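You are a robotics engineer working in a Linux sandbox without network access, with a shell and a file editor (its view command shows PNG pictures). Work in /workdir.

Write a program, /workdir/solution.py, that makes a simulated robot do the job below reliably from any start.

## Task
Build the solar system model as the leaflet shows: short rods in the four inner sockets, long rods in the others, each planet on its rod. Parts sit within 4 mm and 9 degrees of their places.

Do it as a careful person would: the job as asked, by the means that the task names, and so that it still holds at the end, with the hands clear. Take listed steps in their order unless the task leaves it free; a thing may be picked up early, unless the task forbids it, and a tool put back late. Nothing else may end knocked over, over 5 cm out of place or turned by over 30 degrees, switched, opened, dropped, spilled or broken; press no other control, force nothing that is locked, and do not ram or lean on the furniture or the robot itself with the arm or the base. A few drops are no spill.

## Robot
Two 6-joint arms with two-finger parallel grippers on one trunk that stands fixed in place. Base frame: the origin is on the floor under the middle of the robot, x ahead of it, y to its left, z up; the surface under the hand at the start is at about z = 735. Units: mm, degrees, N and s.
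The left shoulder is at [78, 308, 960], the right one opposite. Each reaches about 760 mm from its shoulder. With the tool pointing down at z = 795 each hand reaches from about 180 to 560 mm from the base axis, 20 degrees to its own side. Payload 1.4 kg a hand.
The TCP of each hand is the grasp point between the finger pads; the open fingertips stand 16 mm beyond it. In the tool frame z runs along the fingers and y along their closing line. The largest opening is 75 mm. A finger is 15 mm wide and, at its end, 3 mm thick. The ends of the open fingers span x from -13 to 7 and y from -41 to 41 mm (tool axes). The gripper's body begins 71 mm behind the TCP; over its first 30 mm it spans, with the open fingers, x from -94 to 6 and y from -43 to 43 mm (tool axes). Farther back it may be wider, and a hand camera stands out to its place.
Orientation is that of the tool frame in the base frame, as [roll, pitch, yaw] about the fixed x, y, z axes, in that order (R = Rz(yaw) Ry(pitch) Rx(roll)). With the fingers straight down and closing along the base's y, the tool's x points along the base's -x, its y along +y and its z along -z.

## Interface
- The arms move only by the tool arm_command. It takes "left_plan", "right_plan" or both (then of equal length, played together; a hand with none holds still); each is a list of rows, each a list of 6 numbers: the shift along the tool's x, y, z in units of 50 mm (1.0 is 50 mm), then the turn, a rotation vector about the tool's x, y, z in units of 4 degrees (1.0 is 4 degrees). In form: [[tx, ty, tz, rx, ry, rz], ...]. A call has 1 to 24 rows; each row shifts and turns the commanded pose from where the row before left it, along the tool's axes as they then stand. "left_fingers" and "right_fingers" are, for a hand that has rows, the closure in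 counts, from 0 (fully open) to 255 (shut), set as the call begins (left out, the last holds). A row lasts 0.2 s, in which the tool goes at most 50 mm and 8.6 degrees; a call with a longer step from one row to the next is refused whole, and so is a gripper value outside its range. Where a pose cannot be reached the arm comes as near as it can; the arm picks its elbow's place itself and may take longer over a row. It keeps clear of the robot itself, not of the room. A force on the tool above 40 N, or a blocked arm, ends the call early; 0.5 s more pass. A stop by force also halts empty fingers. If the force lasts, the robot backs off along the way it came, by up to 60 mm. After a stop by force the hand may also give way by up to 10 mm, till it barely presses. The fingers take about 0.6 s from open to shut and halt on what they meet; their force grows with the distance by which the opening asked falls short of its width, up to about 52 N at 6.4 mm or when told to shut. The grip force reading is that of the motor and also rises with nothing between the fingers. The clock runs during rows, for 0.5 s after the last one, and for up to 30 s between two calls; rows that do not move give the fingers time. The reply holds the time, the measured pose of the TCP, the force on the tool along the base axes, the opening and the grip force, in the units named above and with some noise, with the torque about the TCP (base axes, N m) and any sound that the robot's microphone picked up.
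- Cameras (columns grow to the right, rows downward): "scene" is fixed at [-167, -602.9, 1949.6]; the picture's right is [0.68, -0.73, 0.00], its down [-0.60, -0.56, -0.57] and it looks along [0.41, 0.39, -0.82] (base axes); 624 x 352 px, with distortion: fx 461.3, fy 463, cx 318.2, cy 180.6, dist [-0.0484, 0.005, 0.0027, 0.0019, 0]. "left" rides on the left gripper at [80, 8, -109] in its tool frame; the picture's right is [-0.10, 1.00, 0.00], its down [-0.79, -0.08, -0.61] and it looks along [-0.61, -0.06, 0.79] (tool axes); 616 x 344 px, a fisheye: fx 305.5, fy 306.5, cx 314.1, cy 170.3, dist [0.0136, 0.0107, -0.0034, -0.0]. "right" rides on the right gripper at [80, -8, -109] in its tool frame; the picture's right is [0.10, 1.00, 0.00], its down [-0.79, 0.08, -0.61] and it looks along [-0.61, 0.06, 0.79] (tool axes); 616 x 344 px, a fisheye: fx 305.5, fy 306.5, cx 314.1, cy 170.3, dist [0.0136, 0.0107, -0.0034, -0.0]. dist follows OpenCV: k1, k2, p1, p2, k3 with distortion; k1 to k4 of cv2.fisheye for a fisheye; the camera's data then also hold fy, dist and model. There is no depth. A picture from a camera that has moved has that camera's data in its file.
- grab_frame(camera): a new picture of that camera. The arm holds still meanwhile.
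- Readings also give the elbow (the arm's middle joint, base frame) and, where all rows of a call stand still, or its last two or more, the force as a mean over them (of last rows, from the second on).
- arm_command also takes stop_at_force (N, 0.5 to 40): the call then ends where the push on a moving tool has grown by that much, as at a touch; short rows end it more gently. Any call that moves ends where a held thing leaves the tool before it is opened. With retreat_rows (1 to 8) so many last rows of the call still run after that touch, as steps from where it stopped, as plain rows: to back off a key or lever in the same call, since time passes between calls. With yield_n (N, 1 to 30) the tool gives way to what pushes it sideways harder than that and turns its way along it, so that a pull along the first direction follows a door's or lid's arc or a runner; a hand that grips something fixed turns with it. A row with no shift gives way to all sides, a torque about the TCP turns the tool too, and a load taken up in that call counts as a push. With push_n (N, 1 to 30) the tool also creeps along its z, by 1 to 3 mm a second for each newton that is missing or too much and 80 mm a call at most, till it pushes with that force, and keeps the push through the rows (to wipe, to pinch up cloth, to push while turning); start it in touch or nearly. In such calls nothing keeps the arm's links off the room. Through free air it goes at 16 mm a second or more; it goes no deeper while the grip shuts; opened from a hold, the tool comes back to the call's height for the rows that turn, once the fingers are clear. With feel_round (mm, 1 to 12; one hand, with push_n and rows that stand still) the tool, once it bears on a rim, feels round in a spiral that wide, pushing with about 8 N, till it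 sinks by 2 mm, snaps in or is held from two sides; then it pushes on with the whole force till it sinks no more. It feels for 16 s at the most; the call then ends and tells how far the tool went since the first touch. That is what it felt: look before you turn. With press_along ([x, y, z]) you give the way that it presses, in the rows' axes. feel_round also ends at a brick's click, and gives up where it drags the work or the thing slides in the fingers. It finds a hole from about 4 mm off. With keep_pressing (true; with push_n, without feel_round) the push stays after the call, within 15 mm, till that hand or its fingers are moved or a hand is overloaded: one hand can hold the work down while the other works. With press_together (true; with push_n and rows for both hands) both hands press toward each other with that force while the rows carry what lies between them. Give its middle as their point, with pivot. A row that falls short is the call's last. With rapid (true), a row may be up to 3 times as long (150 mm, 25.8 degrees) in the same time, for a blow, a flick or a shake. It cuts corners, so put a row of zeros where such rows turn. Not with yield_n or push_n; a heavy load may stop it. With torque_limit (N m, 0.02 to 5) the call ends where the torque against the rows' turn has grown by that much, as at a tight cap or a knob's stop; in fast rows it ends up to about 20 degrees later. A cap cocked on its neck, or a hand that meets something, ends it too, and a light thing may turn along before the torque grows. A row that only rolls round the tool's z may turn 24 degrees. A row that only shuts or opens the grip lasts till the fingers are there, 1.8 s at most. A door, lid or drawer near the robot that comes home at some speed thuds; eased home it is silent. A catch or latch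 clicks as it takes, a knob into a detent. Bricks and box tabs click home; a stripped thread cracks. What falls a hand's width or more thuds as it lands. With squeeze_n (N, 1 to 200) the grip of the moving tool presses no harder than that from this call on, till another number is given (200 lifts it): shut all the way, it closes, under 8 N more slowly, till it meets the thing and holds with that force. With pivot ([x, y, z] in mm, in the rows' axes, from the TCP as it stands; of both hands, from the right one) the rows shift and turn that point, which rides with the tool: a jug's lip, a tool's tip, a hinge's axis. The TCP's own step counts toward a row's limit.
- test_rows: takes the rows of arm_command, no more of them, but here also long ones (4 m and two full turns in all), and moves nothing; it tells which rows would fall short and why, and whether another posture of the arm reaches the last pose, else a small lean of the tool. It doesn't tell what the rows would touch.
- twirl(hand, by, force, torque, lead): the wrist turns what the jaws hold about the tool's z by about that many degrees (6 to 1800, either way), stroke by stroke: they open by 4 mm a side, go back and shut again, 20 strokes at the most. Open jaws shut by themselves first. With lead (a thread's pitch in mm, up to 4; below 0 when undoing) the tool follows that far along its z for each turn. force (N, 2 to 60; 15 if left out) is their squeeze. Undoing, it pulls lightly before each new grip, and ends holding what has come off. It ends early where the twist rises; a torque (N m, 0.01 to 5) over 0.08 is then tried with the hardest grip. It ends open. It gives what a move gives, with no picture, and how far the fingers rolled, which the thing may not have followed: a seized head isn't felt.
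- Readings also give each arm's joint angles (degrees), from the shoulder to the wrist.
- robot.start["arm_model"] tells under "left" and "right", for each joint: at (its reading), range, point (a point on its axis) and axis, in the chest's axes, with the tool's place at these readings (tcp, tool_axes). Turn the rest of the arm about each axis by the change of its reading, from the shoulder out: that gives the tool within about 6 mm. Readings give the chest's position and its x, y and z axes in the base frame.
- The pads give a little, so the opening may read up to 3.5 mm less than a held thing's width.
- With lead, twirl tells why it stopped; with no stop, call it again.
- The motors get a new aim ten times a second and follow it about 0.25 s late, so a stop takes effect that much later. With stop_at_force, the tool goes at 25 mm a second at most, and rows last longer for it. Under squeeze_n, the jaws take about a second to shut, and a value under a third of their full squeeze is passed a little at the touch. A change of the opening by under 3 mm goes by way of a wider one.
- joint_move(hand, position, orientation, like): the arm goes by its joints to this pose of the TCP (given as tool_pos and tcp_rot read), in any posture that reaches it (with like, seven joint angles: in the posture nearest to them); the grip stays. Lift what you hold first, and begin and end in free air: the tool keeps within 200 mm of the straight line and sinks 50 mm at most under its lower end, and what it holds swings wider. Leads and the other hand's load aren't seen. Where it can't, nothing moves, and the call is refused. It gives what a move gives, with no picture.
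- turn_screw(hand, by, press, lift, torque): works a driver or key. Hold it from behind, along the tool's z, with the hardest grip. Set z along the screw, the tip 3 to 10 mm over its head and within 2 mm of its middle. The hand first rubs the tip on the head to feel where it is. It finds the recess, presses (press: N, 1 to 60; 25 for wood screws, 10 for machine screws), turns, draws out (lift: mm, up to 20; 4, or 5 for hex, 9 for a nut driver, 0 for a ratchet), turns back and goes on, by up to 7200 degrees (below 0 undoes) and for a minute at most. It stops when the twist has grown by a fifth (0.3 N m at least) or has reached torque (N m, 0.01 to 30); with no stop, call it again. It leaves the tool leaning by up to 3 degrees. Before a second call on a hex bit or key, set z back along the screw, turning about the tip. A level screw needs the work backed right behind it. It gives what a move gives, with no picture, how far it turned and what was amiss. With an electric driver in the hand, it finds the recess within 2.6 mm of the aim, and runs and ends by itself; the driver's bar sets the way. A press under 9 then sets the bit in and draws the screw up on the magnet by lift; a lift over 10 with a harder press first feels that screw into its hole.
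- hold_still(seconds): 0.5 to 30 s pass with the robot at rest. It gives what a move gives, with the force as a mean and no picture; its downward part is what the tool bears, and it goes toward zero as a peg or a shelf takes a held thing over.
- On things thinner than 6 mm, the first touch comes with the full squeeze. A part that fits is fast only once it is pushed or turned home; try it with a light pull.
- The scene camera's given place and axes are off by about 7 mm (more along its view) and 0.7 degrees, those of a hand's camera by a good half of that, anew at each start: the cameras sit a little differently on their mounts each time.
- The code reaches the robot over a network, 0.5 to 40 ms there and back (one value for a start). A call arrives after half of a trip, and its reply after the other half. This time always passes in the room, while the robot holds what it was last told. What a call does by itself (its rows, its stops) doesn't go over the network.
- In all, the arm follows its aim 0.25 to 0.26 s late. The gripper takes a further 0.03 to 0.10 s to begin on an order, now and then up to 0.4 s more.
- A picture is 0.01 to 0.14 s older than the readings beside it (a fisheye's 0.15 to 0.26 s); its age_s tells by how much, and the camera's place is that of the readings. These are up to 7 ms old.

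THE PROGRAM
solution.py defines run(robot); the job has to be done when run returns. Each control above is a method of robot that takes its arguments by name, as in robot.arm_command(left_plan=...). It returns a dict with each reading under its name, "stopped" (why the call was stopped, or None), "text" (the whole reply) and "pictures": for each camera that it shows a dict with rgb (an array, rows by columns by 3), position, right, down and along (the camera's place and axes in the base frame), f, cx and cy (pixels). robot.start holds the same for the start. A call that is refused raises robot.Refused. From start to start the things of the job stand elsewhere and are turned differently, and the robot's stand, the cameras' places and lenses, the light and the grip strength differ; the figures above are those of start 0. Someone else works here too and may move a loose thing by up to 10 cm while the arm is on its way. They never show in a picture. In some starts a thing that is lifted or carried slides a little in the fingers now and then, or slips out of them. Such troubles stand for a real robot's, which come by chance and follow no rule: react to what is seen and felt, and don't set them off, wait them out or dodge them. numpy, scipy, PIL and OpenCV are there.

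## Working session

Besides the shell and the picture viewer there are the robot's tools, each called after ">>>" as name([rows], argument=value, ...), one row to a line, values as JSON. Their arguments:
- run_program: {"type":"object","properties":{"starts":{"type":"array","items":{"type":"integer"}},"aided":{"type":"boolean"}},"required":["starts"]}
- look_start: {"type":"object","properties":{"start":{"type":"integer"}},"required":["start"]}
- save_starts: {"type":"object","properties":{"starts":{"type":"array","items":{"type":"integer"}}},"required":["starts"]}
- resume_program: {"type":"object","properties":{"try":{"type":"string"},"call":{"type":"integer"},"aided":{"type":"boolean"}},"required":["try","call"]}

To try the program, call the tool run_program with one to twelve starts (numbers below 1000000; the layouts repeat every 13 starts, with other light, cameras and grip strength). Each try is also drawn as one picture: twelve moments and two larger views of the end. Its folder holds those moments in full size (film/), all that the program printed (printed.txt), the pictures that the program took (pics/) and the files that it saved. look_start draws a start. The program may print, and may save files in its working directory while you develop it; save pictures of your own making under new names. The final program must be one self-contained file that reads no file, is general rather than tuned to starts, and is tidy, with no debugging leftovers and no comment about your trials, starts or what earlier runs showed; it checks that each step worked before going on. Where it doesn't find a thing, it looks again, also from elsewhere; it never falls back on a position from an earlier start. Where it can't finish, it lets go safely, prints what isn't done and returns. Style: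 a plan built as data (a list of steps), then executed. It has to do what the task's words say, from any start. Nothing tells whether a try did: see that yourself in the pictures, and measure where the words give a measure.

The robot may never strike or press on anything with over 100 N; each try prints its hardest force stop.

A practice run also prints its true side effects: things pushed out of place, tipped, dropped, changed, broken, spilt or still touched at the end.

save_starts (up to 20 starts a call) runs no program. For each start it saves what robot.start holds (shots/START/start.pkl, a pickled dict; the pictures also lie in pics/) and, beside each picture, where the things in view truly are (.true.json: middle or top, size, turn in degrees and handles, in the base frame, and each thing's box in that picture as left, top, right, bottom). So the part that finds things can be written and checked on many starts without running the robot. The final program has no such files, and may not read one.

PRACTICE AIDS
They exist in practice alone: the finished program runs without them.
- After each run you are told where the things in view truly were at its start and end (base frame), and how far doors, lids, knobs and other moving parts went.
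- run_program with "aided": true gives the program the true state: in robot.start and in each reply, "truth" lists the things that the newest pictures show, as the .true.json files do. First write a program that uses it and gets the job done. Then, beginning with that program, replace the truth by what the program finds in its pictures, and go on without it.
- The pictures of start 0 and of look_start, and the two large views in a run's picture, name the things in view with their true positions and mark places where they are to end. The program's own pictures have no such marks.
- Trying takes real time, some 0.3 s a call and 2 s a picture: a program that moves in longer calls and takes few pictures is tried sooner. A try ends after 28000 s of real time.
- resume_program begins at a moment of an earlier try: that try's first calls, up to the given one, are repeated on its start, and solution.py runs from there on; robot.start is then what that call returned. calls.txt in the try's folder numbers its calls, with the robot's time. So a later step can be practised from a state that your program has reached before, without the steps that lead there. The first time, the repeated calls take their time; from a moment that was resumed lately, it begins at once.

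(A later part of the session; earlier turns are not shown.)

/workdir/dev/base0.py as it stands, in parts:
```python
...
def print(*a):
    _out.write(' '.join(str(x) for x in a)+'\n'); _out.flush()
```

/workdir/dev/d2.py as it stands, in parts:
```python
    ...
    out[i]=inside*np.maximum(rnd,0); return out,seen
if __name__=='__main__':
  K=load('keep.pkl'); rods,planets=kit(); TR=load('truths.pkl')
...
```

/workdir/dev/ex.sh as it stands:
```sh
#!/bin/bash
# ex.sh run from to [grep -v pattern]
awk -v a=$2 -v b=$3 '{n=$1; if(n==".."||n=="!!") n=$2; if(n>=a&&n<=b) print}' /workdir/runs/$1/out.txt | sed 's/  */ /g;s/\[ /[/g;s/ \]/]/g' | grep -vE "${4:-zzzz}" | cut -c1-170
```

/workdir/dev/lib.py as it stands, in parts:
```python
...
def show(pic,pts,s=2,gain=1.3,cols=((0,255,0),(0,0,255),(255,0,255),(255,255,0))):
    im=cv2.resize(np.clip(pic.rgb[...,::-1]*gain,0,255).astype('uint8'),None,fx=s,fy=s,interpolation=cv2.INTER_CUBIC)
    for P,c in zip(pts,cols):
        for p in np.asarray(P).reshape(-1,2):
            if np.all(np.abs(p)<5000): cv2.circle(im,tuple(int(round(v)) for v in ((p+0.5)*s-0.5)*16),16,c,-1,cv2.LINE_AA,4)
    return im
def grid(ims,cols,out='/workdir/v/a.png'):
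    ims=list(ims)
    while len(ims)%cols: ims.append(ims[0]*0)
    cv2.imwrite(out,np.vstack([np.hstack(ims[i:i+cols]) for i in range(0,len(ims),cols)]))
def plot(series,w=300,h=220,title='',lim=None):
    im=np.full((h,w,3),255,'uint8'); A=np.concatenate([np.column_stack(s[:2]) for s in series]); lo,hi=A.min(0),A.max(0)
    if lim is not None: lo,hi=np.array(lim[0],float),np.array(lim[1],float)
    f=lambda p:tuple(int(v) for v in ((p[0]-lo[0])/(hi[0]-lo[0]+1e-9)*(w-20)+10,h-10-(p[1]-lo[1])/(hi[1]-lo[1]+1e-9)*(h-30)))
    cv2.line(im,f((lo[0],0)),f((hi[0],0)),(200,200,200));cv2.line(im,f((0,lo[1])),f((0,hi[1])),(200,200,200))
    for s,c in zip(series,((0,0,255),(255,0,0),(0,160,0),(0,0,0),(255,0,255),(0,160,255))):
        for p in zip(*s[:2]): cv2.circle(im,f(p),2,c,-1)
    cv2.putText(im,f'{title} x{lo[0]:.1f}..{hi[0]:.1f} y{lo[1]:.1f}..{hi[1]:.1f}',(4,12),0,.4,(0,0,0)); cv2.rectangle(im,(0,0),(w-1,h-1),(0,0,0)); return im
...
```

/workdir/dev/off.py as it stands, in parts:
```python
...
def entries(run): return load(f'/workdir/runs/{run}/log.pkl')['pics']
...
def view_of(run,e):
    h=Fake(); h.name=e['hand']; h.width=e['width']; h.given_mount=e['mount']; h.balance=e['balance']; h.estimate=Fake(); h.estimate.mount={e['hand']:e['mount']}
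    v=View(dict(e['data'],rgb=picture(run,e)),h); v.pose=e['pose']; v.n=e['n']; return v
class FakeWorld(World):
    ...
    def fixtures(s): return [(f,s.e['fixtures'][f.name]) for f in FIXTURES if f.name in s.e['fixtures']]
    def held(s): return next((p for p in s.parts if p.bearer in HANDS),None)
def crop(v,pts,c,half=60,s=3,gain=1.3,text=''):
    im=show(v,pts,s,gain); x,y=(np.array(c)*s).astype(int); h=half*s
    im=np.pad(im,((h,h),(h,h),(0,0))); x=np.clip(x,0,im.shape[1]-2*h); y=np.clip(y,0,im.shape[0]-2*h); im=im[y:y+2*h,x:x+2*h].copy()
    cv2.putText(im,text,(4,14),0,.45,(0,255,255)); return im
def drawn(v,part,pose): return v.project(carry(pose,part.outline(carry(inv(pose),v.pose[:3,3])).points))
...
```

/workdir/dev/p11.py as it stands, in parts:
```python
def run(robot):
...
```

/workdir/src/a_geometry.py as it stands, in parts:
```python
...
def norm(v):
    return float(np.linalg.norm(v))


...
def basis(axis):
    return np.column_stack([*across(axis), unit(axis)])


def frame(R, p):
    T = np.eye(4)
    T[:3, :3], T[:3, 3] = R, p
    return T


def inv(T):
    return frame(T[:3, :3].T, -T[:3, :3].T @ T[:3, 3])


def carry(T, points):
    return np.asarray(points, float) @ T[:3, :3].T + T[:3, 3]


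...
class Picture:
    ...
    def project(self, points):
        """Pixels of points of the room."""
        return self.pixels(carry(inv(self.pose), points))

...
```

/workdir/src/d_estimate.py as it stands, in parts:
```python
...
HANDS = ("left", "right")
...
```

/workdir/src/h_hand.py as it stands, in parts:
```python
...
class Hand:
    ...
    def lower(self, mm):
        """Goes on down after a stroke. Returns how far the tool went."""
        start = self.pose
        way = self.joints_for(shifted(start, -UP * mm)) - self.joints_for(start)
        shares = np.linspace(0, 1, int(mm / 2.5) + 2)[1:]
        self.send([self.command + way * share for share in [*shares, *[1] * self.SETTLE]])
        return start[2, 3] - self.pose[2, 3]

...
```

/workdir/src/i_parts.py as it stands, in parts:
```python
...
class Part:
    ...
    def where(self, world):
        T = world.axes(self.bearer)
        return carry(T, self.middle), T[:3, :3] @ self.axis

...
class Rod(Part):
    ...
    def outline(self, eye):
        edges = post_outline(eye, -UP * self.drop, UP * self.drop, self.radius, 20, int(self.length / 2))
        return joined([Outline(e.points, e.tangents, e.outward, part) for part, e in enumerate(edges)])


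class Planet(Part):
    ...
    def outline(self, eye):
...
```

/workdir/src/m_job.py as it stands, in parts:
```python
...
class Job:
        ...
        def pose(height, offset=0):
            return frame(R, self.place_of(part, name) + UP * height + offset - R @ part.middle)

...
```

View /workdir/v/a.png

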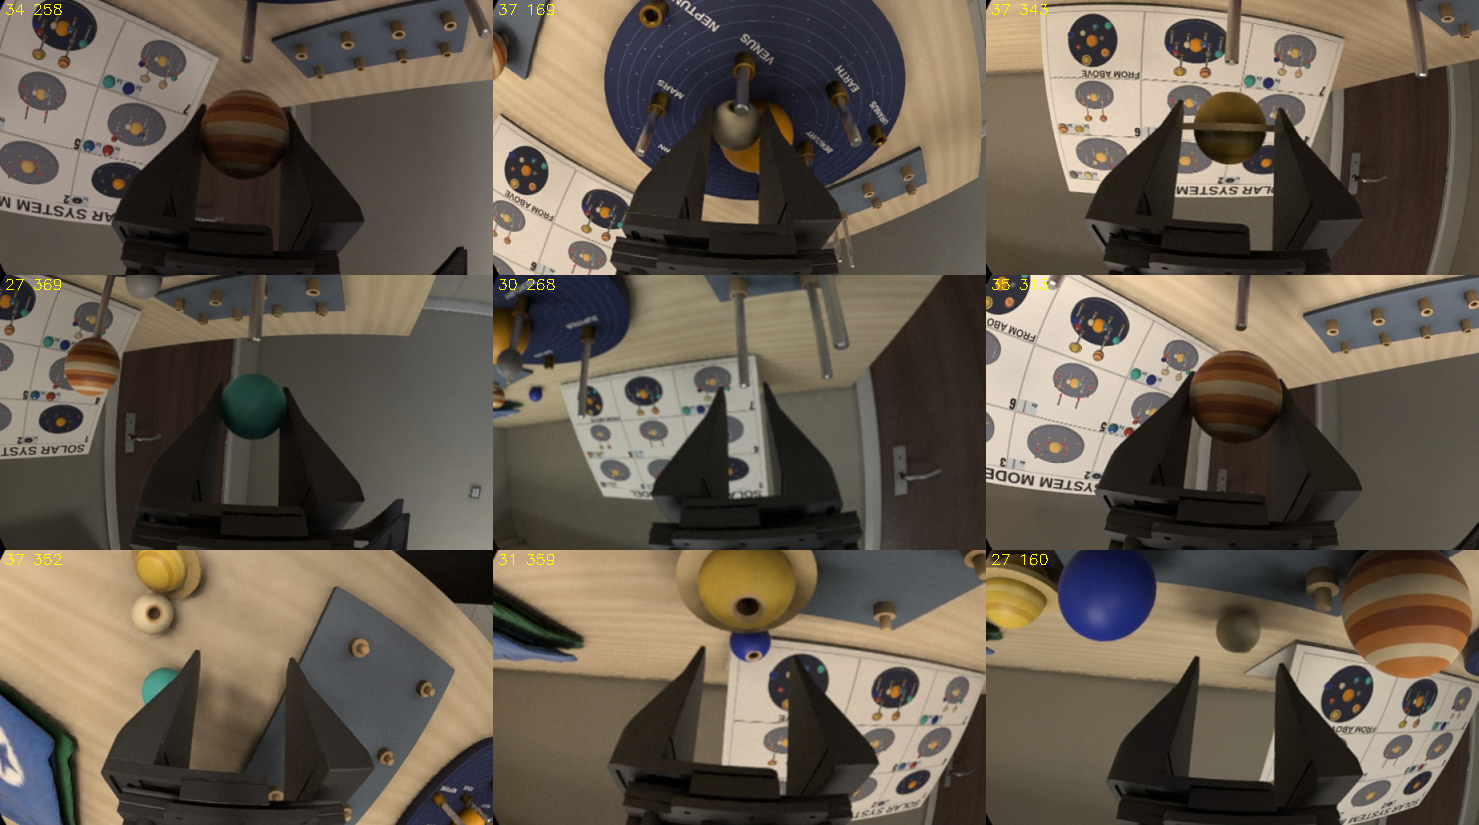

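```bash
cd /workdir; for x in "37 152 165" "31 322 328" "26 138 160" "26 256 272" ; do set -- $x; echo "## $1"; dev/ex.sh 016_start$1 $2 $3 " line |=====|released" | sed 's/ z \[.*//'; done
```

```text
## 37
 152 274 fit 17/43 [17] [-1.44 2.14 0.73]
 152 274 watch [-2.67 -0.28 4.42] [-0.12 -0. -0.99] miss [1.26 1.22 18.82] w 29.1 true [426.0, -27.0, 827.0] tilt 1
 154 277 fit 23/41 [23] [-0.46 -0.47 -0.36]
 154 277 watch [-2.59 -0.41 4.31] [-0.12 -0. -0.99] miss [1.49 0.57 18.91] w 29.1 true [427.0, -28.0, 827.0] tilt 2
 156 281 fit 19/43 [19] [-1.26 2.09 -0.14]
 156 281 watch [-2.59 -0.41 4.31] [-0.12 -0. -0.99] miss [1.78 0.23 18.82] w 29.1 true [427.0, -28.0, 827.0] tilt 2
 157 283 lower 12.8 went 0.5 miss [3.21 0.5 18.38] F [0.8 1.5 17.4]
 159 286 fit 24/43 [24] [-1.47 1.7 0.68]
 159 286 watch [-3.06 1.52 4.66] [-0.12 -0. -0.99] miss [3.07 2.29 18.46] w 29.1 true [428.0, -27.0, 827.0] tilt 2
 161 290 fit 22/43 [22] [-1.14 1.76 0.24]
 161 290 watch [-2.93 1.57 4.49] [-0.12 -0. -0.99] miss [3.38 1.85 18.53] w 29.1 true [428.0, -27.0, 827.0] tilt 2
 163 293 fit 22/43 [22] [-1. 1.93 0.47]
 163 293 watch [-2.77 1.74 4.66] [-0.12 -0. -0.99] miss [3.98 1.61 18.21] w 29.1 true [429.0, -27.0, 827.0] tilt 2
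 165 296 fit 24/42 [24] [-0.97 2.07 -0.39]
 165 296 watch [-3.01 1.82 4.24] [-0.12 -0. -0.99] miss [4.47 1.27 18.56] w 29.1 true [430.0, -27.0, 827.0] tilt 4
## 31
 322 545 PICK Saturn right cost 0.8 open 74.0 pitch 8 [489. -440. 752.] table
 324 553 travel right [485. -433. 799.] err [1.41 -1.78 0.07]
 325 553 measure Saturn 1 [484.91 -443.43 751.89] moved [-4.38 -3.62 -0.26] tilt 6 sure 0.23 true [494.0, -445.0, 754.0] tilt 0
 327 557 grip 0 38.0
 328 557 TROUBLE in pick the part is not between the fingers
## 26
 139 261 fit 24/43 [24] [-0.35 1.4 -0.03]
 139 261 watch [0.11 1.24 11.6] [-0. 0. -1.] miss [0.64 -0.99 14.55] w 22.2 true [455.0, -22.0, 834.0] tilt 0
 141 264 fit 27/42 [27] [-0.77 1.21 0.54]
 141 264 watch [-0.01 1.1 11.74] [-0. 0. -1.] miss [1.1 -0.21 14.01] w 22.2 true [454.0, -22.0, 833.0] tilt 0
 143 267 fit 30/44 [30] [-1.29 1.17 1.21]
 143 267 watch [-0.18 1.08 11.9] [-0. 0. -1.] miss [0.73 -0.24 14.22] w 22.2 true [455.0, -22.0, 834.0] tilt 0
 144 269 lower 8.2 went 8.2 miss [0.57 0. 5.99] F [1.3 -0.4 1.3]
 145 271 lower 11.0 went 1.9 miss [-1.75 -1.93 4.06] F [2.4 2.5 5.2]
 146 271 fit 32/42 [32] [-1.33 0.99 1.87]
 146 271 watch [-0.01 0.88 12.26] [-0. 0. -1.] miss [-1.59 -2.25 3.96] w 22.2 true [457.0, -23.0, 824.0] tilt 1
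 149 277 fit 30/43 [30] [-1.35 1.15 1.65]
 149 277 watch [-0.1 1.06 12.12] [-0. 0. -1.] miss [3.37 -0.29 13.8] w 22.2 true [453.0, -20.0, 833.0] tilt 0
 151 280 fit 36/43 [36] [-1.1 1.42 1.12]
 151 280 watch [-0.12 1.29 11.96] [-0. 0. -1.] miss [3.26 0.3 13.94] w 22.2 true [453.0, -21.0, 833.0] tilt 0
 153 283 fit 31/44 [31] [-0.34 1.72 0.22]
 153 283 watch [0.2 1.52 11.7] [-0. 0. -1.] miss [2.77 -0.04 14.45] w 22.2 true [453.0, -20.0, 834.0] tilt 0
 155 286 fit 29/43 [29] [-1.1 1.31 1.23]
 155 286 watch [-0.04 1.2 11.98] [-0. 0. -1.] miss [2.13 -0.48 13.68] w 22.2 true [454.0, -21.0, 833.0] tilt 0
 156 288 lower 7.7 went 7.9 miss [1.54 -0.4 5.76] F [0.6 0.2 0.8]
 157 290 lower 11.0 went 1.5 miss [0.46 -2.76 4.2] F [1.5 1.9 4.9]
 158 290 fit 29/43 [29] [-0.06 1.43 -0.37]
 158 290 watch [0.23 1.25 11.51] [-0. 0. -1.] miss [0.53 -2.63 4.79] w 22.2 true [456.0, -20.0, 824.0] tilt 1
## 26
 256 455 fit 63/72 [10 51 2] [-0.77 0.34 1.41]
 256 455 watch [15.2 0. 29.3] [-0.61 -0. -0.79] miss [-0.63 -0.07 19.63] w 6.9 true [526.0, 5.0, 820.0] tilt 0
 257 457 lower 9.0 went 6.0 miss [0.46 0.17 13.67] F [-0.3 0. 2.9]
 258 459 lower 15.6 went 1.1 miss [6.03 0.06 12.73] F [0. 0.5 7.3]
 259 459 fit 61/64 [2 57 2] [0.48 0.36 0.07]
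 259 459 watch [15.2 0. 29.3] [-0.61 -0. -0.79] miss [6.71 0.1 13.89] w 6.7 true [529.0, 6.0, 815.0] tilt 3
 262 464 fit 70/74 [10 58 2] [3.42 0.29 -0.19]
 262 464 watch [15.2 0. 29.3] [-0.61 -0. -0.79] miss [0.95 -0.41 17.49] w 6.7 true [525.0, 4.0, 818.0] tilt 4
 264 468 fit 70/74 [10 58 2] [3.13 0.32 0.05]
 264 468 watch [15.2 0. 29.3] [-0.61 -0. -0.79] miss [0.94 0.24 18.35] w 6.7 true [525.0, 5.0, 819.0] tilt 4
 266 471 fit 71/74 [10 59 2] [3.3 0.3 -0.2]
 266 471 watch [15.2 0. 29.3] [-0.61 -0. -0.79] miss [-0.21 -0.8 18.15] w 6.7 true [524.0, 3.0, 819.0] tilt 5
 268 474 fit 66/74 [10 54 2] [3.13 0.28 0.01]
 268 474 watch [15.2 0. 29.3] [-0.61 -0. -0.79] miss [0.43 0.19 19.61] w 6.7 true [524.0, 4.0, 820.0] tilt 4
 269 476 lower 9.0 went 5.6 miss [4.21 0.54 14.05] F [1. -0.1 2.2]
 270 479 lower 15.7 went 11.0 miss [5.14 -0.12 3.13] F [-0.3 -0.9 3.2]
 271 479 fit 50/53 [0 48 2] [0.52 0.34 0.12]
 271 479 watch [15.2 0. 29.3] [-0.61 -0. -0.79] miss [5.64 -0.12 4.] w 6.7 true [528.0, 6.0, 805.0] tilt 3
```

```bash
cd /workdir/dev; cat > st1.py <<'EOF'
import re,glob,numpy as np,sys
def vec(s): return np.array([float(x) for x in s.replace(',',' ').split()])
for f in sorted(glob.glob(f'/workdir/runs/{sys.argv[1]}_start*/out.txt')):
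    steps=open(f).read().split('=====')[1:]; out=[]
    for s in steps:
        name=s.split()[1][:3]+('R' if 'stand' in s[:12] else '')
        pre=s.split(' lower ')[0]
        fits=[(int(a)/max(int(b),1),vec(c)) for a,b,c in re.findall(r'fit (\d+)/(\d+) \[.*?\] \[(.*?)\]',pre)]
        tilts=[int(t) for t in re.findall(r'watch.*?tilt (\d+)',pre)]
        n=len(re.findall(r'lower .*?miss \[\s*\S+\s+\S+\s+(\S+)\s*\]',s)); tries=len(re.findall(r'lower (?:[4-9]\.|1[012]\.).*\n(?:.*lower.*\n)?',s))
        if not fits: continue
        F=np.array([v for _,v in fits]); m=np.median(F,0)
        flag='*' if tilts and max(tilts)>=3 else ''
        out.append(f"{name}{flag} {m[0]:.1f},{m[1]:.1f},{m[2]:.1f}"+(f" t{tilts}" if flag else '')+(f' x{tries}' if tries>1 else ''))
    print(f.split('start')[1][:2],' | '.join(out))
EOF
python3 st1.py 016
```

```text
26 MerR -0.2,-0.2,-0.3 | VenR -0.8,-0.3,0.9 | EarR 0.8,-2.4,0.6 | MarR -0.8,-0.0,-0.1 | Mer -0.8,1.3,0.6 x4 | Ven 1.0,0.1,-1.7 | Ear 0.2,0.1,-0.9 | Mar* 0.5,0.2,-1.0 t[3, 3, 3, 3] | JupR -0.9,0.4,1.6 x4 | SatR -0.7,0.1,1.1 x2 | UraR -0.5,-0.1,-0.2 | NepR -1.2,-0.3,1.1 | Sat -0.7,0.2,0.2 x2 | Ura 1.2,-0.0,-1.5
27 MerR 1.7,0.0,1.6 | VenR 1.5,-1.2,0.9 | EarR -0.5,-0.0,-0.3 | MarR -0.6,-0.2,-0.8 x4 | Mer* -0.7,0.2,-0.4 t[3, 2, 3, 3] | Ear 0.6,-0.2,-0.6 | Mar* 0.5,0.1,-1.8 t[155, 155, 154, 154, 154, 154, 154, 154] x4 | JupR -0.5,-0.0,-0.1 | SatR -1.0,-0.1,1.6 | UraR 0.1,-0.2,-1.0 | NepR -0.3,-0.1,-0.4 | Jup -0.7,0.0,-0.2 | Sat -2.8,-0.0,0.3 | Ura -0.1,0.1,-0.2 | Nep -0.5,0.9,-0.6 x4
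28 MerR -0.0,-0.0,-0.5 | VenR 0.2,-2.8,0.0 | EarR 0.4,-0.7,0.5 | MarR -0.2,-0.1,-0.8 | Mer -0.0,-0.0,0.6 | Ear -0.1,0.0,-0.9 | Mar 0.1,0.0,-1.3 | JupR -1.0,-0.0,1.4 | SatR -0.1,-0.1,1.1 | UraR -0.9,-0.2,1.7 | NepR -0.2,-0.2,1.2 | Jup -0.2,-0.0,-0.1 | Sat -0.4,-0.1,-0.1 | Ura -0.3,-0.1,0.2 x4 | Nep 7.2,-0.2,-0.8
29 MerR 0.8,-0.7,0.8 | VenR -0.1,-0.3,-0.7 | EarR -0.7,-0.1,-0.9 | MarR -0.4,-0.1,-0.8 | Mer 0.1,-0.0,-1.5 | Ven 0.3,-0.1,-0.4 | Ear 0.7,-0.1,-1.6 | Mar 0.8,-0.2,-1.8 | JupR -1.0,-0.2,0.7 | SatR -1.0,-0.2,1.4 | UraR -0.8,-0.2,1.1 | NepR -0.9,-0.2,1.9 | Jup 0.5,0.1,-0.4 | Ura* -0.7,-0.0,-0.7 t[45, 46, 46, 46] x4 | Nep -0.4,0.1,-0.3 x4
30 MerR -0.0,-0.6,0.4 | VenR 1.6,-1.9,1.1 | EarR 1.5,-2.8,0.8 | MarR -1.3,-0.2,0.3 | Mer 0.4,0.1,-1.0 | Ven* 0.8,0.1,3.0 t[63, 64, 64, 64, 64, 64, 64, 64] x4 | Ear 0.9,0.0,-1.2 x2 | JupR -0.7,-0.4,0.9 x4 | UraR -0.8,-0.2,1.1 | NepR -0.8,-0.5,0.6 x4 | Jup* -1.4,0.0,2.1 t[4] | Ura 0.5,-0.1,-1.1 x2
31 MerR 2.0,-0.2,1.5 | VenR 1.4,-0.2,0.5 | EarR -0.5,-0.3,-0.1 | MarR -0.9,-0.1,1.2 | Mer -0.0,-0.0,-0.5 | Ven 0.1,0.0,-1.3 | Ear 0.7,-0.0,-1.3 | Mar 0.5,0.3,-1.6 | JupR -0.9,0.2,1.6 | SatR -2.1,0.1,-0.5 x2 | UraR -0.7,-0.4,0.6 | NepR -0.7,-0.2,-0.5 | Jup -1.4,0.0,-0.8 | Ura 0.1,-0.1,-1.8
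32 MerR 3.0,-0.3,1.5 | VenR 2.8,-2.9,1.4 | EarR -0.1,-0.3,-0.1 | MarR -1.1,-0.2,-1.2 | Mer -0.5,-0.1,-0.2 | Ven 0.3,-0.2,-1.5 | Ear 1.0,-0.2,-1.6 | Mar* 0.2,0.0,-2.3 t[2, 2, 3, 2, 2, 2, 2] | JupR -0.7,-0.1,-0.5 | SatR -0.7,-0.1,0.6 | UraR -0.6,-0.1,0.3 | NepR -0.5,-0.2,0.5 | Jup 0.6,0.0,-0.7 x4 | Sat 1.1,-0.2,-1.5 | Nep* 1.3,0.1,-0.7 t[46] x4
34 MerR -0.3,0.1,-0.2 | VenR 1.7,-0.2,1.4 | EarR -0.3,-0.1,-0.6 | MarR -0.3,-0.1,0.1 | Mer 0.4,0.1,1.7 | Ven 0.3,-0.0,-0.2 | Ear 1.2,0.1,-1.2 | Mar 1.0,-0.1,-2.2 | JupR -0.8,0.1,0.0 | SatR -0.6,-0.1,1.3 | UraR -0.6,-0.3,0.4 | NepR 0.0,-0.2,-0.6 | Jup 0.3,0.1,-1.4 | Sat -1.2,0.1,0.7 | Ura 0.8,-0.1,-1.6
35 MerR 0.0,0.1,0.1 | VenR 1.6,0.0,1.3 | EarR -0.5,0.3,-0.3 | MarR -0.2,0.2,-0.6 x2 | Mer -0.8,-0.2,-0.7 | Ven 0.4,-0.1,-1.2 x2 | Ear 0.8,-0.3,-1.3 | Mar* 0.8,-0.1,-2.2 t[3, 4, 3] | JupR -0.5,0.1,-0.4 | SatR -1.1,0.1,1.5 x2 | UraR -0.9,0.0,2.1 | NepR -0.4,0.0,1.1 | Jup -0.5,-0.1,-0.9 | Sat* 1.1,-0.1,-0.9 t[3, 1, 1, 1, 1] | Ura 1.1,-0.2,-0.8 | Nep -0.1,-0.3,0.1
36 MerR -0.5,-0.1,1.3 | VenR 1.5,-0.2,0.7 | EarR 0.9,-0.2,1.5 | MarR 0.1,-0.2,0.5 | Mer 0.9,0.3,-0.7 | Ven 0.1,-0.0,1.2 | Ear -0.4,0.0,0.0 | Mar 0.3,-0.0,-1.8 | JupR -0.0,-0.0,1.5 | SatR -1.2,-0.1,0.6 x2 | UraR -0.5,-0.0,1.0 | NepR -0.5,-0.3,0.6 | Jup -0.7,0.1,-0.0 | Sat -0.3,0.1,-0.5 | Ura* 1.1,0.2,-2.2 t[4, 3, 4, 4, 4]
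37 MerR 0.4,-0.1,-0.5 | VenR 1.0,-0.2,0.4 | EarR -0.3,-2.6,-0.2 | MarR -0.4,-0.2,-0.2 | Mer -0.6,-0.1,1.5 x2 | Ven 0.7,1.4,-0.5 | Ear -0.2,0.0,-1.0 | Mar 1.0,-0.2,-2.1 | JupR -0.8,-0.1,-1.2 x2 | SatR -1.1,-0.4,1.6 | UraR -0.8,-0.6,1.2 | NepR -0.7,-0.4,0.4 | Jup 0.9,-0.1,-2.5 | Sat* -0.8,-0.1,0.0 t[3]
38 MerR -0.4,-0.2,-0.3 | VenR -0.3,-0.2,-0.5 | EarR -0.3,-0.2,-0.4 | MarR 0.0,-0.4,-1.6 | Mer -0.6,-0.2,0.2 | Ven 1.0,0.0,-2.0 | Ear 1.3,0.3,-1.7 | JupR -0.3,-0.1,-0.9 | SatR -0.9,-0.2,1.0 | UraR -1.1,-0.5,0.1 | NepR -0.9,-0.3,0.1 | Jup* -0.4,0.3,0.2 t[106] | Sat -1.2,0.0,0.3 | Ura 1.1,0.0,-2.0 | Nep 0.8,0.2,-0.9
```

```bash
cd /workdir/dev; cat > ov.py <<'EOF'
from off import *
def overlay(run,n,s=1.0):
    E=entries(run); e=min(E,key=lambda e:abs(e['n']-n)); v=view_of(run,e); W=FakeWorld(e); A=[];B=[];C=[]
    for f,T in W.fixtures(): A.append(drawn(v,f,T)[carry(inv(v.pose)@T,f.outline(carry(inv(T),v.pose[:3,3])).points)[:,2]>5])
    for p in W.parts:
        m,a=p.where(W)
        if carry(inv(v.pose),m)[2]>5: (B if p.bearer in HANDS else C).append(drawn(v,p,frame(basis(a),m))[::2])
    z=np.zeros((0,2)); im=show(v,[np.vstack(A),np.vstack(B+[z]),np.vstack(C+[z])],2,1.5); im=cv2.resize(im,None,fx=s/2,fy=s/2,interpolation=cv2.INTER_AREA)
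    cv2.putText(im,f"{run[-2:]} {e['n']} {e['tag']}",(4,14),0,.5,(0,255,255)); return im
if __name__=='__main__':
    a=sys.argv[2:]; grid([overlay(f'{sys.argv[1]}_start{x.split(":")[0]}',int(x.split(":")[1]),1.2 if len(a)<=4 else .85) for x in a],2 if len(a)<=4 else 3)
EOF
python3 ov.py 016 37:150 37:156 30:240 32:310; cd ..; dev/ex.sh 016_start37 143 150 " fit " | sed 's/ z \[.*//'
```

```text
 143 259 watch [-1.16 1.22 4.46] [-0.12 -0. -0.99] miss [0.1 -0.26 19.08] w 29.1 true [428.0, -30.0, 828.0] tilt 2
 144 261 lower 13.1 went 1.0 miss [2.97 -0.09 18.07] F [2. 1.8 7.3]
 146 264 watch [-2.59 -0.17 4.22] [-0.12 -0. -0.99] miss [4.2 -1.56 19.16] w 29.1 true [430.0, -28.0, 827.0] tilt 2
 148 267 watch [-2.59 -0.17 4.22] [-0.12 -0. -0.99] miss [0.87 -0.09 19.18] w 29.1 true [427.0, -29.0, 827.0] tilt 2
 150 271 watch [-2.67 -0.28 4.42] [-0.12 -0. -0.99] miss [0.74 1.29 18.94] w 29.1 true [426.0, -28.0, 827.0] tilt 2
```

View /workdir/v/a.png

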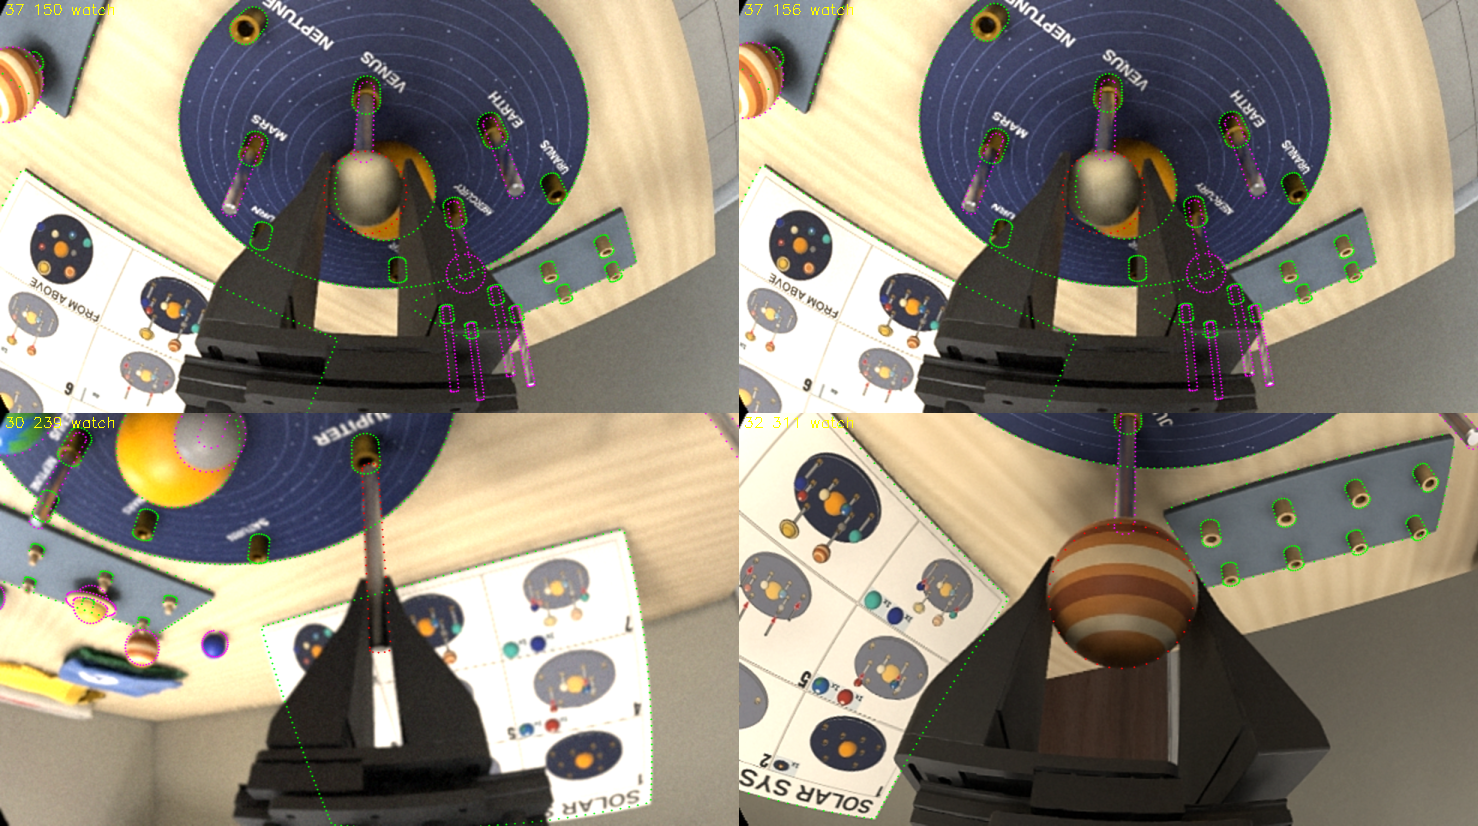

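```bash
cd /workdir; dev/ex.sh 016_start37 122 136 | sed 's/ z \[.*//'; echo; dev/ex.sh 016_start28 276 283 | sed 's/ z \[.*//'; echo;  grep -A16 "= mount_planet Neptune" runs/016_start28/out.txt | sed 's/  */ /g;s/ z \[.*//' | cut -c1-150; cd dev; python3 - <<'EOF'
from off import *
ims=[]
for run,lo,hi,name in (('016_start37',122,136,'Venus'),('016_start28',276,283,'Jupiter'),('016_start28',365,380,'Neptune')):
    row=[]
    for e in [e for e in entries(run) if lo<=e['n']<=hi and (e['tag']=='pick' or row or 1)]:
        W=FakeWorld(e); p=W.planets[name]; m,a=p.where(W); v=view_of(run,e)
        if e['tag'] in('pick','watch') and norm(m-e['tools'][e['hand']][:3,3])<70 : row.append(crop(v,[drawn(v,p,frame(basis(a),m))[::2]],v.project(m),65,2,1.6,f"{e['n']} {e['tag']}"))
    ims+=(row+[row[0]*0]*5)[:5]
grid(ims,5)
EOF
```

```text
 122 223 fit 35/41 [35] [-0.57 -0.07 1.47]
 122 223 watch [-0.03 -0.1 10.5] [-0.38 -0. -0.92] miss [0.31 -0.72 14.38] w 22.5 true [444.0, 74.0, 826.0] tilt 0
 124 226 fit 36/41 [36] [-0.31 -0.12 1.15]
 124 226 watch [0.08 -0.14 10.39] [-0.38 -0. -0.92] miss [0.48 0.86 14.06] w 22.5 true [443.0, 76.0, 826.0] tilt 0
 126 229 fit 37/41 [37] [-0.3 -0.16 1.14]
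 126 229 watch [0.09 -0.19 10.39] [-0.38 -0. -0.92] miss [-0.58 0.29 13.06] w 22.5 true [442.0, 75.0, 825.0] tilt 0
 127 231 lower 7.1 went 6.1 miss [-0.04 0.35 6.91] F [0.3 0. 2.5]
 128 233 lower 11.0 went 6.2 miss [0.65 0.4 0.75] F [1.2 0.9 3.9]
 129 233 fit 37/42 [37] [-0.37 0.11 0.98]
 129 233 watch [0. 0.09 10.25] [-0.38 -0. -0.92] miss [0.76 0.8 0.85] w 22.5 true [443.0, 76.0, 813.0] tilt 0
 130 235 grip 36.0 35.6
 131 237 line err [1.63 -0.57 -3.29] F [3.9 3.2 -0.4]
 131 237 released
 132 237 ===== mount_planet Venus
 132 237 PICK Venus right cost 0.2 open 47.0 pitch 8 [540. -397. 751.] table
 133 244 travel right [535. -393. 801.] err [0.28 -1.8 1.89]
 134 244 measure Venus 1 [535.92 -390.73 752.84] moved [-4.28 6.2 1.63] tilt 0 sure 0.47 true [543.0, -392.0, 750.0] tilt 0
 135 247 line err [0.32 2.36 0.27] F [-0.1 0.1 2.]
 136 248 grip 0 29.1

 276 488 travel right [539. -182. 799.] err [-0.43 -0.49 -1.67]
 277 488 measure Jupiter 1 [542.74 -148.51 766.77] moved [-2.02 -0.83 0.03] tilt 0 sure 0.36 true [545.0, -146.0, 768.0] tilt 0
 278 491 line err [-1.03 -2.2 -0.32] F [-3.6 -0.7 0.1]
 279 493 grip 0 48.2
 281 496 line err [0.27 0.6 -1.55] F [2.3 -1.2 -1.8]
 282 496 fit 46/47 [46] [-0.2 -0.02 -0.07]
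 282 496 watch [-3.64 -0.02 3.62] [-0.71 0. -0.71] miss [-121.44 -76.02 -38.23] w 48.2 true [544.0, -146.0, 788.0] tilt 0
 !! 283 stopped in row 11 (right hand): the held thing left the tool; the commanded pose is now the measured one
 .. 283 heard: thud
 283 499 TROUBLE in travel the part is not between the fingers

 369 646 ===== mount_planet Neptune
 369 646 PICK Neptune right cost 5.0 open 52.0 pitch 30 [ 581. -268. 757.] table
 370 652 travel right [ 573. -246. 799.] err [2.07 0.42 1.65]
 371 652 measure Neptune 1 [ 586.72 -265.28 755.96] moved [ 5.77 2.51 -1.05] tilt 0 sure 1.05 
 372 656 line err [1.75 1.94 8.06] F [-4.8 -1.2 2.6]
 373 657 grip 0 34.1
 375 659 line err [-0.46 0.95 -8.22] F [ 3.9 2.7 -1.7]
 376 659 fit 21/48 [21] [4.35 0.4 2.42]
 376 659 watch [-7.61 0. 10.4 ] [ 0.51 0.01 -0.86] miss [-256.27 -80.13 -82.74] w 34.1 
 378 669 travel right [420. -51. 895.] err [-1.75 -1.11 2.45]
 379 669 fit 42/45 [42] [ 7.26 -0.22 -0.82]
 379 669 watch [-1.64 -0.19 10.92] [ 0.51 0.01 -0.86] miss [-1.56 -0.5 34.34] w 34.1 
 381 672 fit 42/45 [42] [ 7.24 -0.2 -0.86]
 381 672 watch [-1.69 -0.16 10.9 ] [ 0.51 0.01 -0.86] miss [ 0.41 -0.13 17.64] w 34.1 
 382 674 lower 11.6 went 11.6 miss [-0.08 -0.48 6.07] F [ 0.7 -0.1 0.8]
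 383 676 lower 11.0 went 7.6 miss [-0.7 -0.01 -1.49] F [1. 0. 2.5]
 384 676 fit 42/45 [42] [ 7.12 -0.16 -0.73]
```

View /workdir/v/a.png

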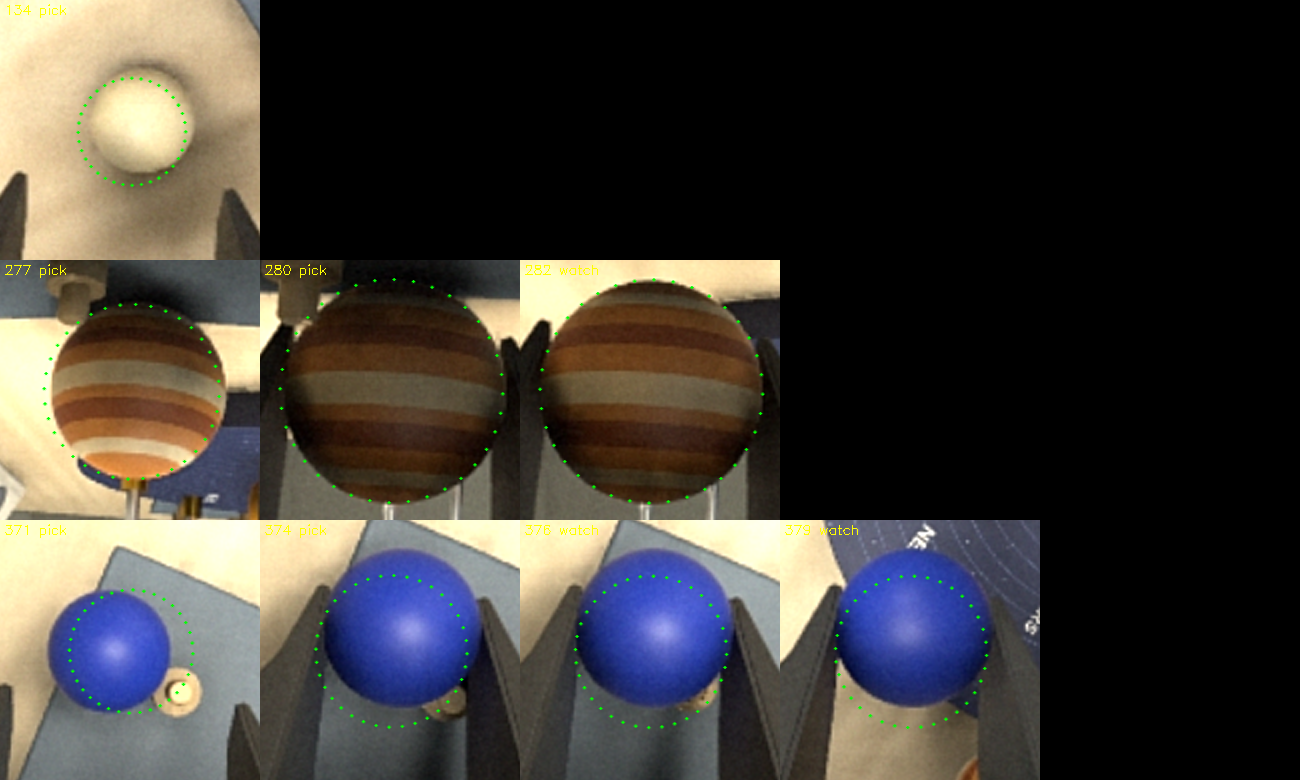

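```bash
cd /workdir/dev; cat > o2.py <<'EOF'
from off import *
ims=[]
for s,k in ((26,1),(28,2),(30,4),(32,0),(34,6),(37,3)):
    run=f'016_start{s}'; E=entries(run); picks=[i for i,e in enumerate(E) if e['tag']=='watch' and E[i-1]['tag']=='pick' and isinstance(FakeWorld(e).held(),Rod)]
    i=picks[k]
    for e in E[i:i+3]:
        W=FakeWorld(e); p=W.held(); m,a=p.where(W); v=view_of(run,e); o=drawn(v,p,frame(basis(a),m))
        ims.append(crop(v,[o[::5]],v.project(m-a*p.drop*.25),58,2,1.8,f"{s} {e['n']}"))
grid(ims,6)
EOF
python3 o2.py
```

```text
(no output)
```

View /workdir/v/a.png

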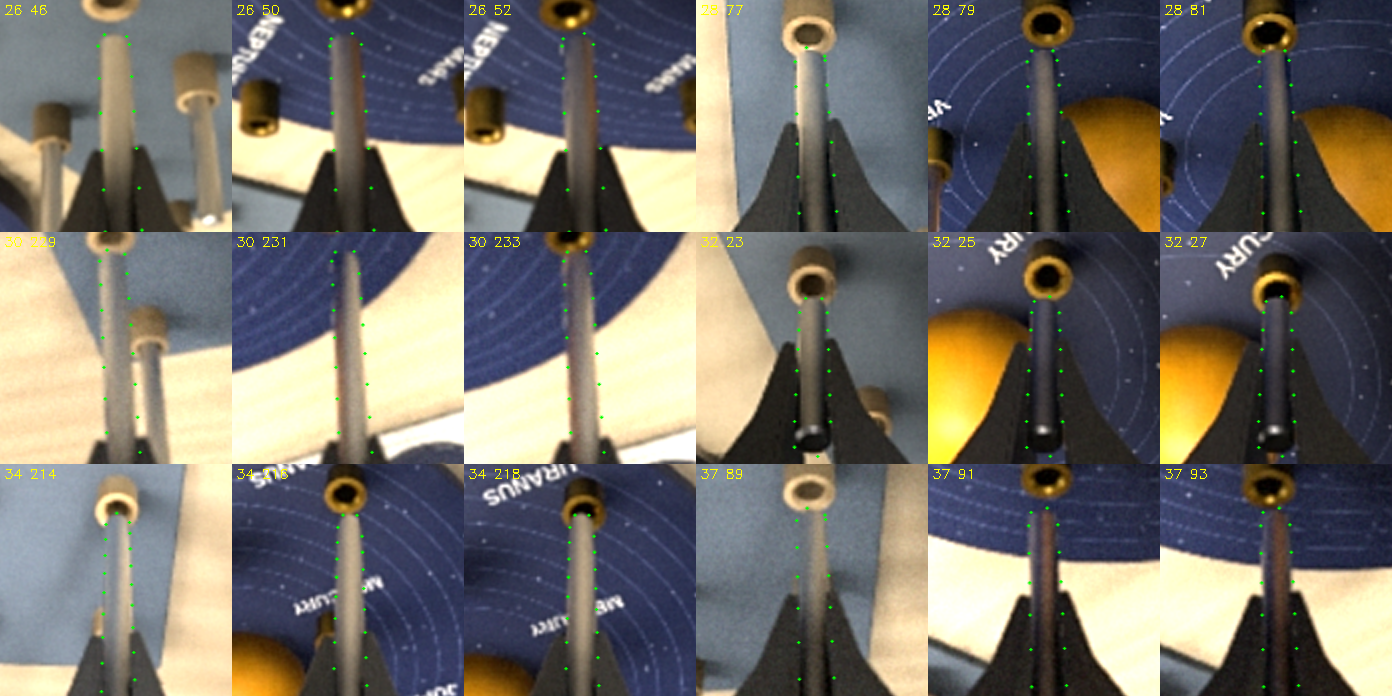

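```bash
cd /workdir/dev; cat > st2.py <<'EOF'
import re,glob,numpy as np,sys
from lib import plot,grid
def vec(s): return np.array([float(x) for x in s.replace(',',' ').split()])
R={True:[],False:[]}
for f in sorted(glob.glob(f'/workdir/runs/{sys.argv[1]}_start*/out.txt')):
    for s in open(f).read().split('=====')[1:]:
        rod='stand' in s[:12]; L=re.findall(r'lower (\S+) went (\S+) miss \[(.*?)\] F \[(.*?)\]',s)
        if not L: continue
        pre=s.split(' lower ')[0]; w=re.findall(r'watch \[.*?\] \[(.*?)\] miss \[(.*?)\]',pre)[-1]; t=re.findall(r'tilt (\d+)',pre)
        if t and int(t[-1])>20: continue
        lean=np.degrees(np.arcsin(-vec(w[0])[0])); h=vec(w[1]); m1=vec(L[0][2]); short=float(L[0][0])-float(L[0][1])
        m2=vec(L[1][2]) if len(L)>1 and short<3.8 else None; ok=m2 is not None and abs(m2[2])<2.4 and np.hypot(*m2[:2])<4
        R[rod].append((ok,short,lean,*h,*m1,*(m2 if m2 is not None else [np.nan]*3)))
        if not ok: print(f.split('start')[1][:2],s.split()[1][:3],'rod' if rod else 'pl ',f'lean {lean:.0f} short {short:.1f}',h.round(1),m1.round(1),m2 if m2 is None else m2.round(1))
ims=[]
for rod in (True,False):
    A=np.array(R[rod],float); ok=A[:,0]>0; hard=ok&(A[:,1]>1.8); easy=ok&~hard; print(rod,len(A),ok.sum(),hard.sum())
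    for (i,j,t,lim) in ((3,4,'hover xy',[(-3,-3),(3,3)]),(6,7,'after1 xy',[(-3,-3),(3,3)]),(2,9,'lean,home x',[(-40,-4),(60,4)]),(2,11,'lean,home z',[(-40,-4),(60,4)])):
        ims.append(plot([(A[k,i],np.nan_to_num(A[k,j])) for k in (~ok,easy,hard)],330,300,t,lim))
grid(ims,4)
EOF
python3 st2.py 016
```

```text
26 Mer pl  lean 0 short 0.2 [ 0.8 -0.6 14.5] [ 0.6 -0.7  6.2] [-0.7 -2.6  4.2]
26 Jup rod lean 38 short 3.0 [-0.6 -0.1 19.6] [ 0.5  0.2 13.7] [ 6.   0.1 12.7]
26 Sat rod lean 45 short 3.4 [-0.4 -0.1 18.3] [ 0.6 -0.1 13.9] [ 3.7 -0.4 12.9]
27 Mar rod lean 22 short 4.6 [ 0.9 -2.  21. ] [ 1.1 -1.3 15.3] None
27 Nep pl  lean 16 short 2.7 [-0.7  0.4 10.5] [-0.2 -0.   8.7] [ 6.5 -0.2  5.5]
28 Ear pl  lean -1 short 1.8 [ 0.4 -0.1 12.4] [-0.6  0.6  7.8] [-0.5  0.4 -2.4]
28 Ura pl  lean -7 short 5.6 [-0.6  0.2 15.9] [-0.  -3.2 11.6] None
29 Nep pl  lean 45 short 4.0 [ 0.4  0.6 14.6] [ 3.7  0.4 10. ] None
30 Ear pl  lean 7 short 5.0 [-0.   0.5 14. ] [ 1.7  0.3 11. ] None
30 Jup rod lean 30 short 3.8 [-0.3  0.9 16.7] [-0.8 -0.1 14.4] None
30 Nep rod lean 31 short 6.2 [ 1.2 -0.2 17. ] [ 1.6 -1.3 16.7] None
30 Ura pl  lean -22 short 4.2 [ 0.8  0.3 12.7] [-2.  -1.2 10.2] None
31 Sat rod lean 38 short 1.4 [ 0.5 -0.3 17.6] [-0.  -0.2 12. ] [ 2.4 -0.  10.3]
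32 Jup pl  lean 23 short 2.5 [-0.3  0.4 11.8] [0.6 1.1 8.5] [5.4 1.  8. ]
35 Mar rod lean 15 short 4.4 [ 0.6 -0.6 17. ] [ 0.9 -0.9 15. ] None
35 Ven pl  lean 7 short 2.4 [-0.5  0.3 13.1] [-0.4  0.2  8.5] [2.  1.6 7.5]
35 Sat rod lean 22 short 4.9 [ 0.  -0.1 18.2] [ 1.  -0.5 15.5] None
35 Nep pl  lean -30 short -1.7 [-0.3 -0.4 17.7] [-0.5 -0.8  4.3] [-1.1  0.5 -2.5]
36 Sat rod lean 30 short 3.3 [ 0.1  0.6 21.1] [ 1.2 -0.4 13.9] [ 0.9 -0.5 12.7]
37 Mer pl  lean 22 short 5.8 [ 0.1  0.3 14.5] [ 4.1  0.8 11.9] None
37 Ven pl  lean 7 short 12.1 [ 0.1 -0.3 19.1] [ 3.  -0.1 18.1] None
37 Mar pl  lean 15 short 1.3 [ 0.1  0.6 11.9] [0.7 1.  7.2] [ 1.8  1.1 -2.4]
37 Jup rod lean 15 short 5.1 [ 0.7  0.  17.6] [ 1.9 -0.3 15.8] None
38 Nep pl  lean -30 short -0.2 [-0.7  0.3 14.1] [-0.6  0.2  5.8] [-0.5  1.1 -2.6]
True 92 82 41
False 66 52 3
```

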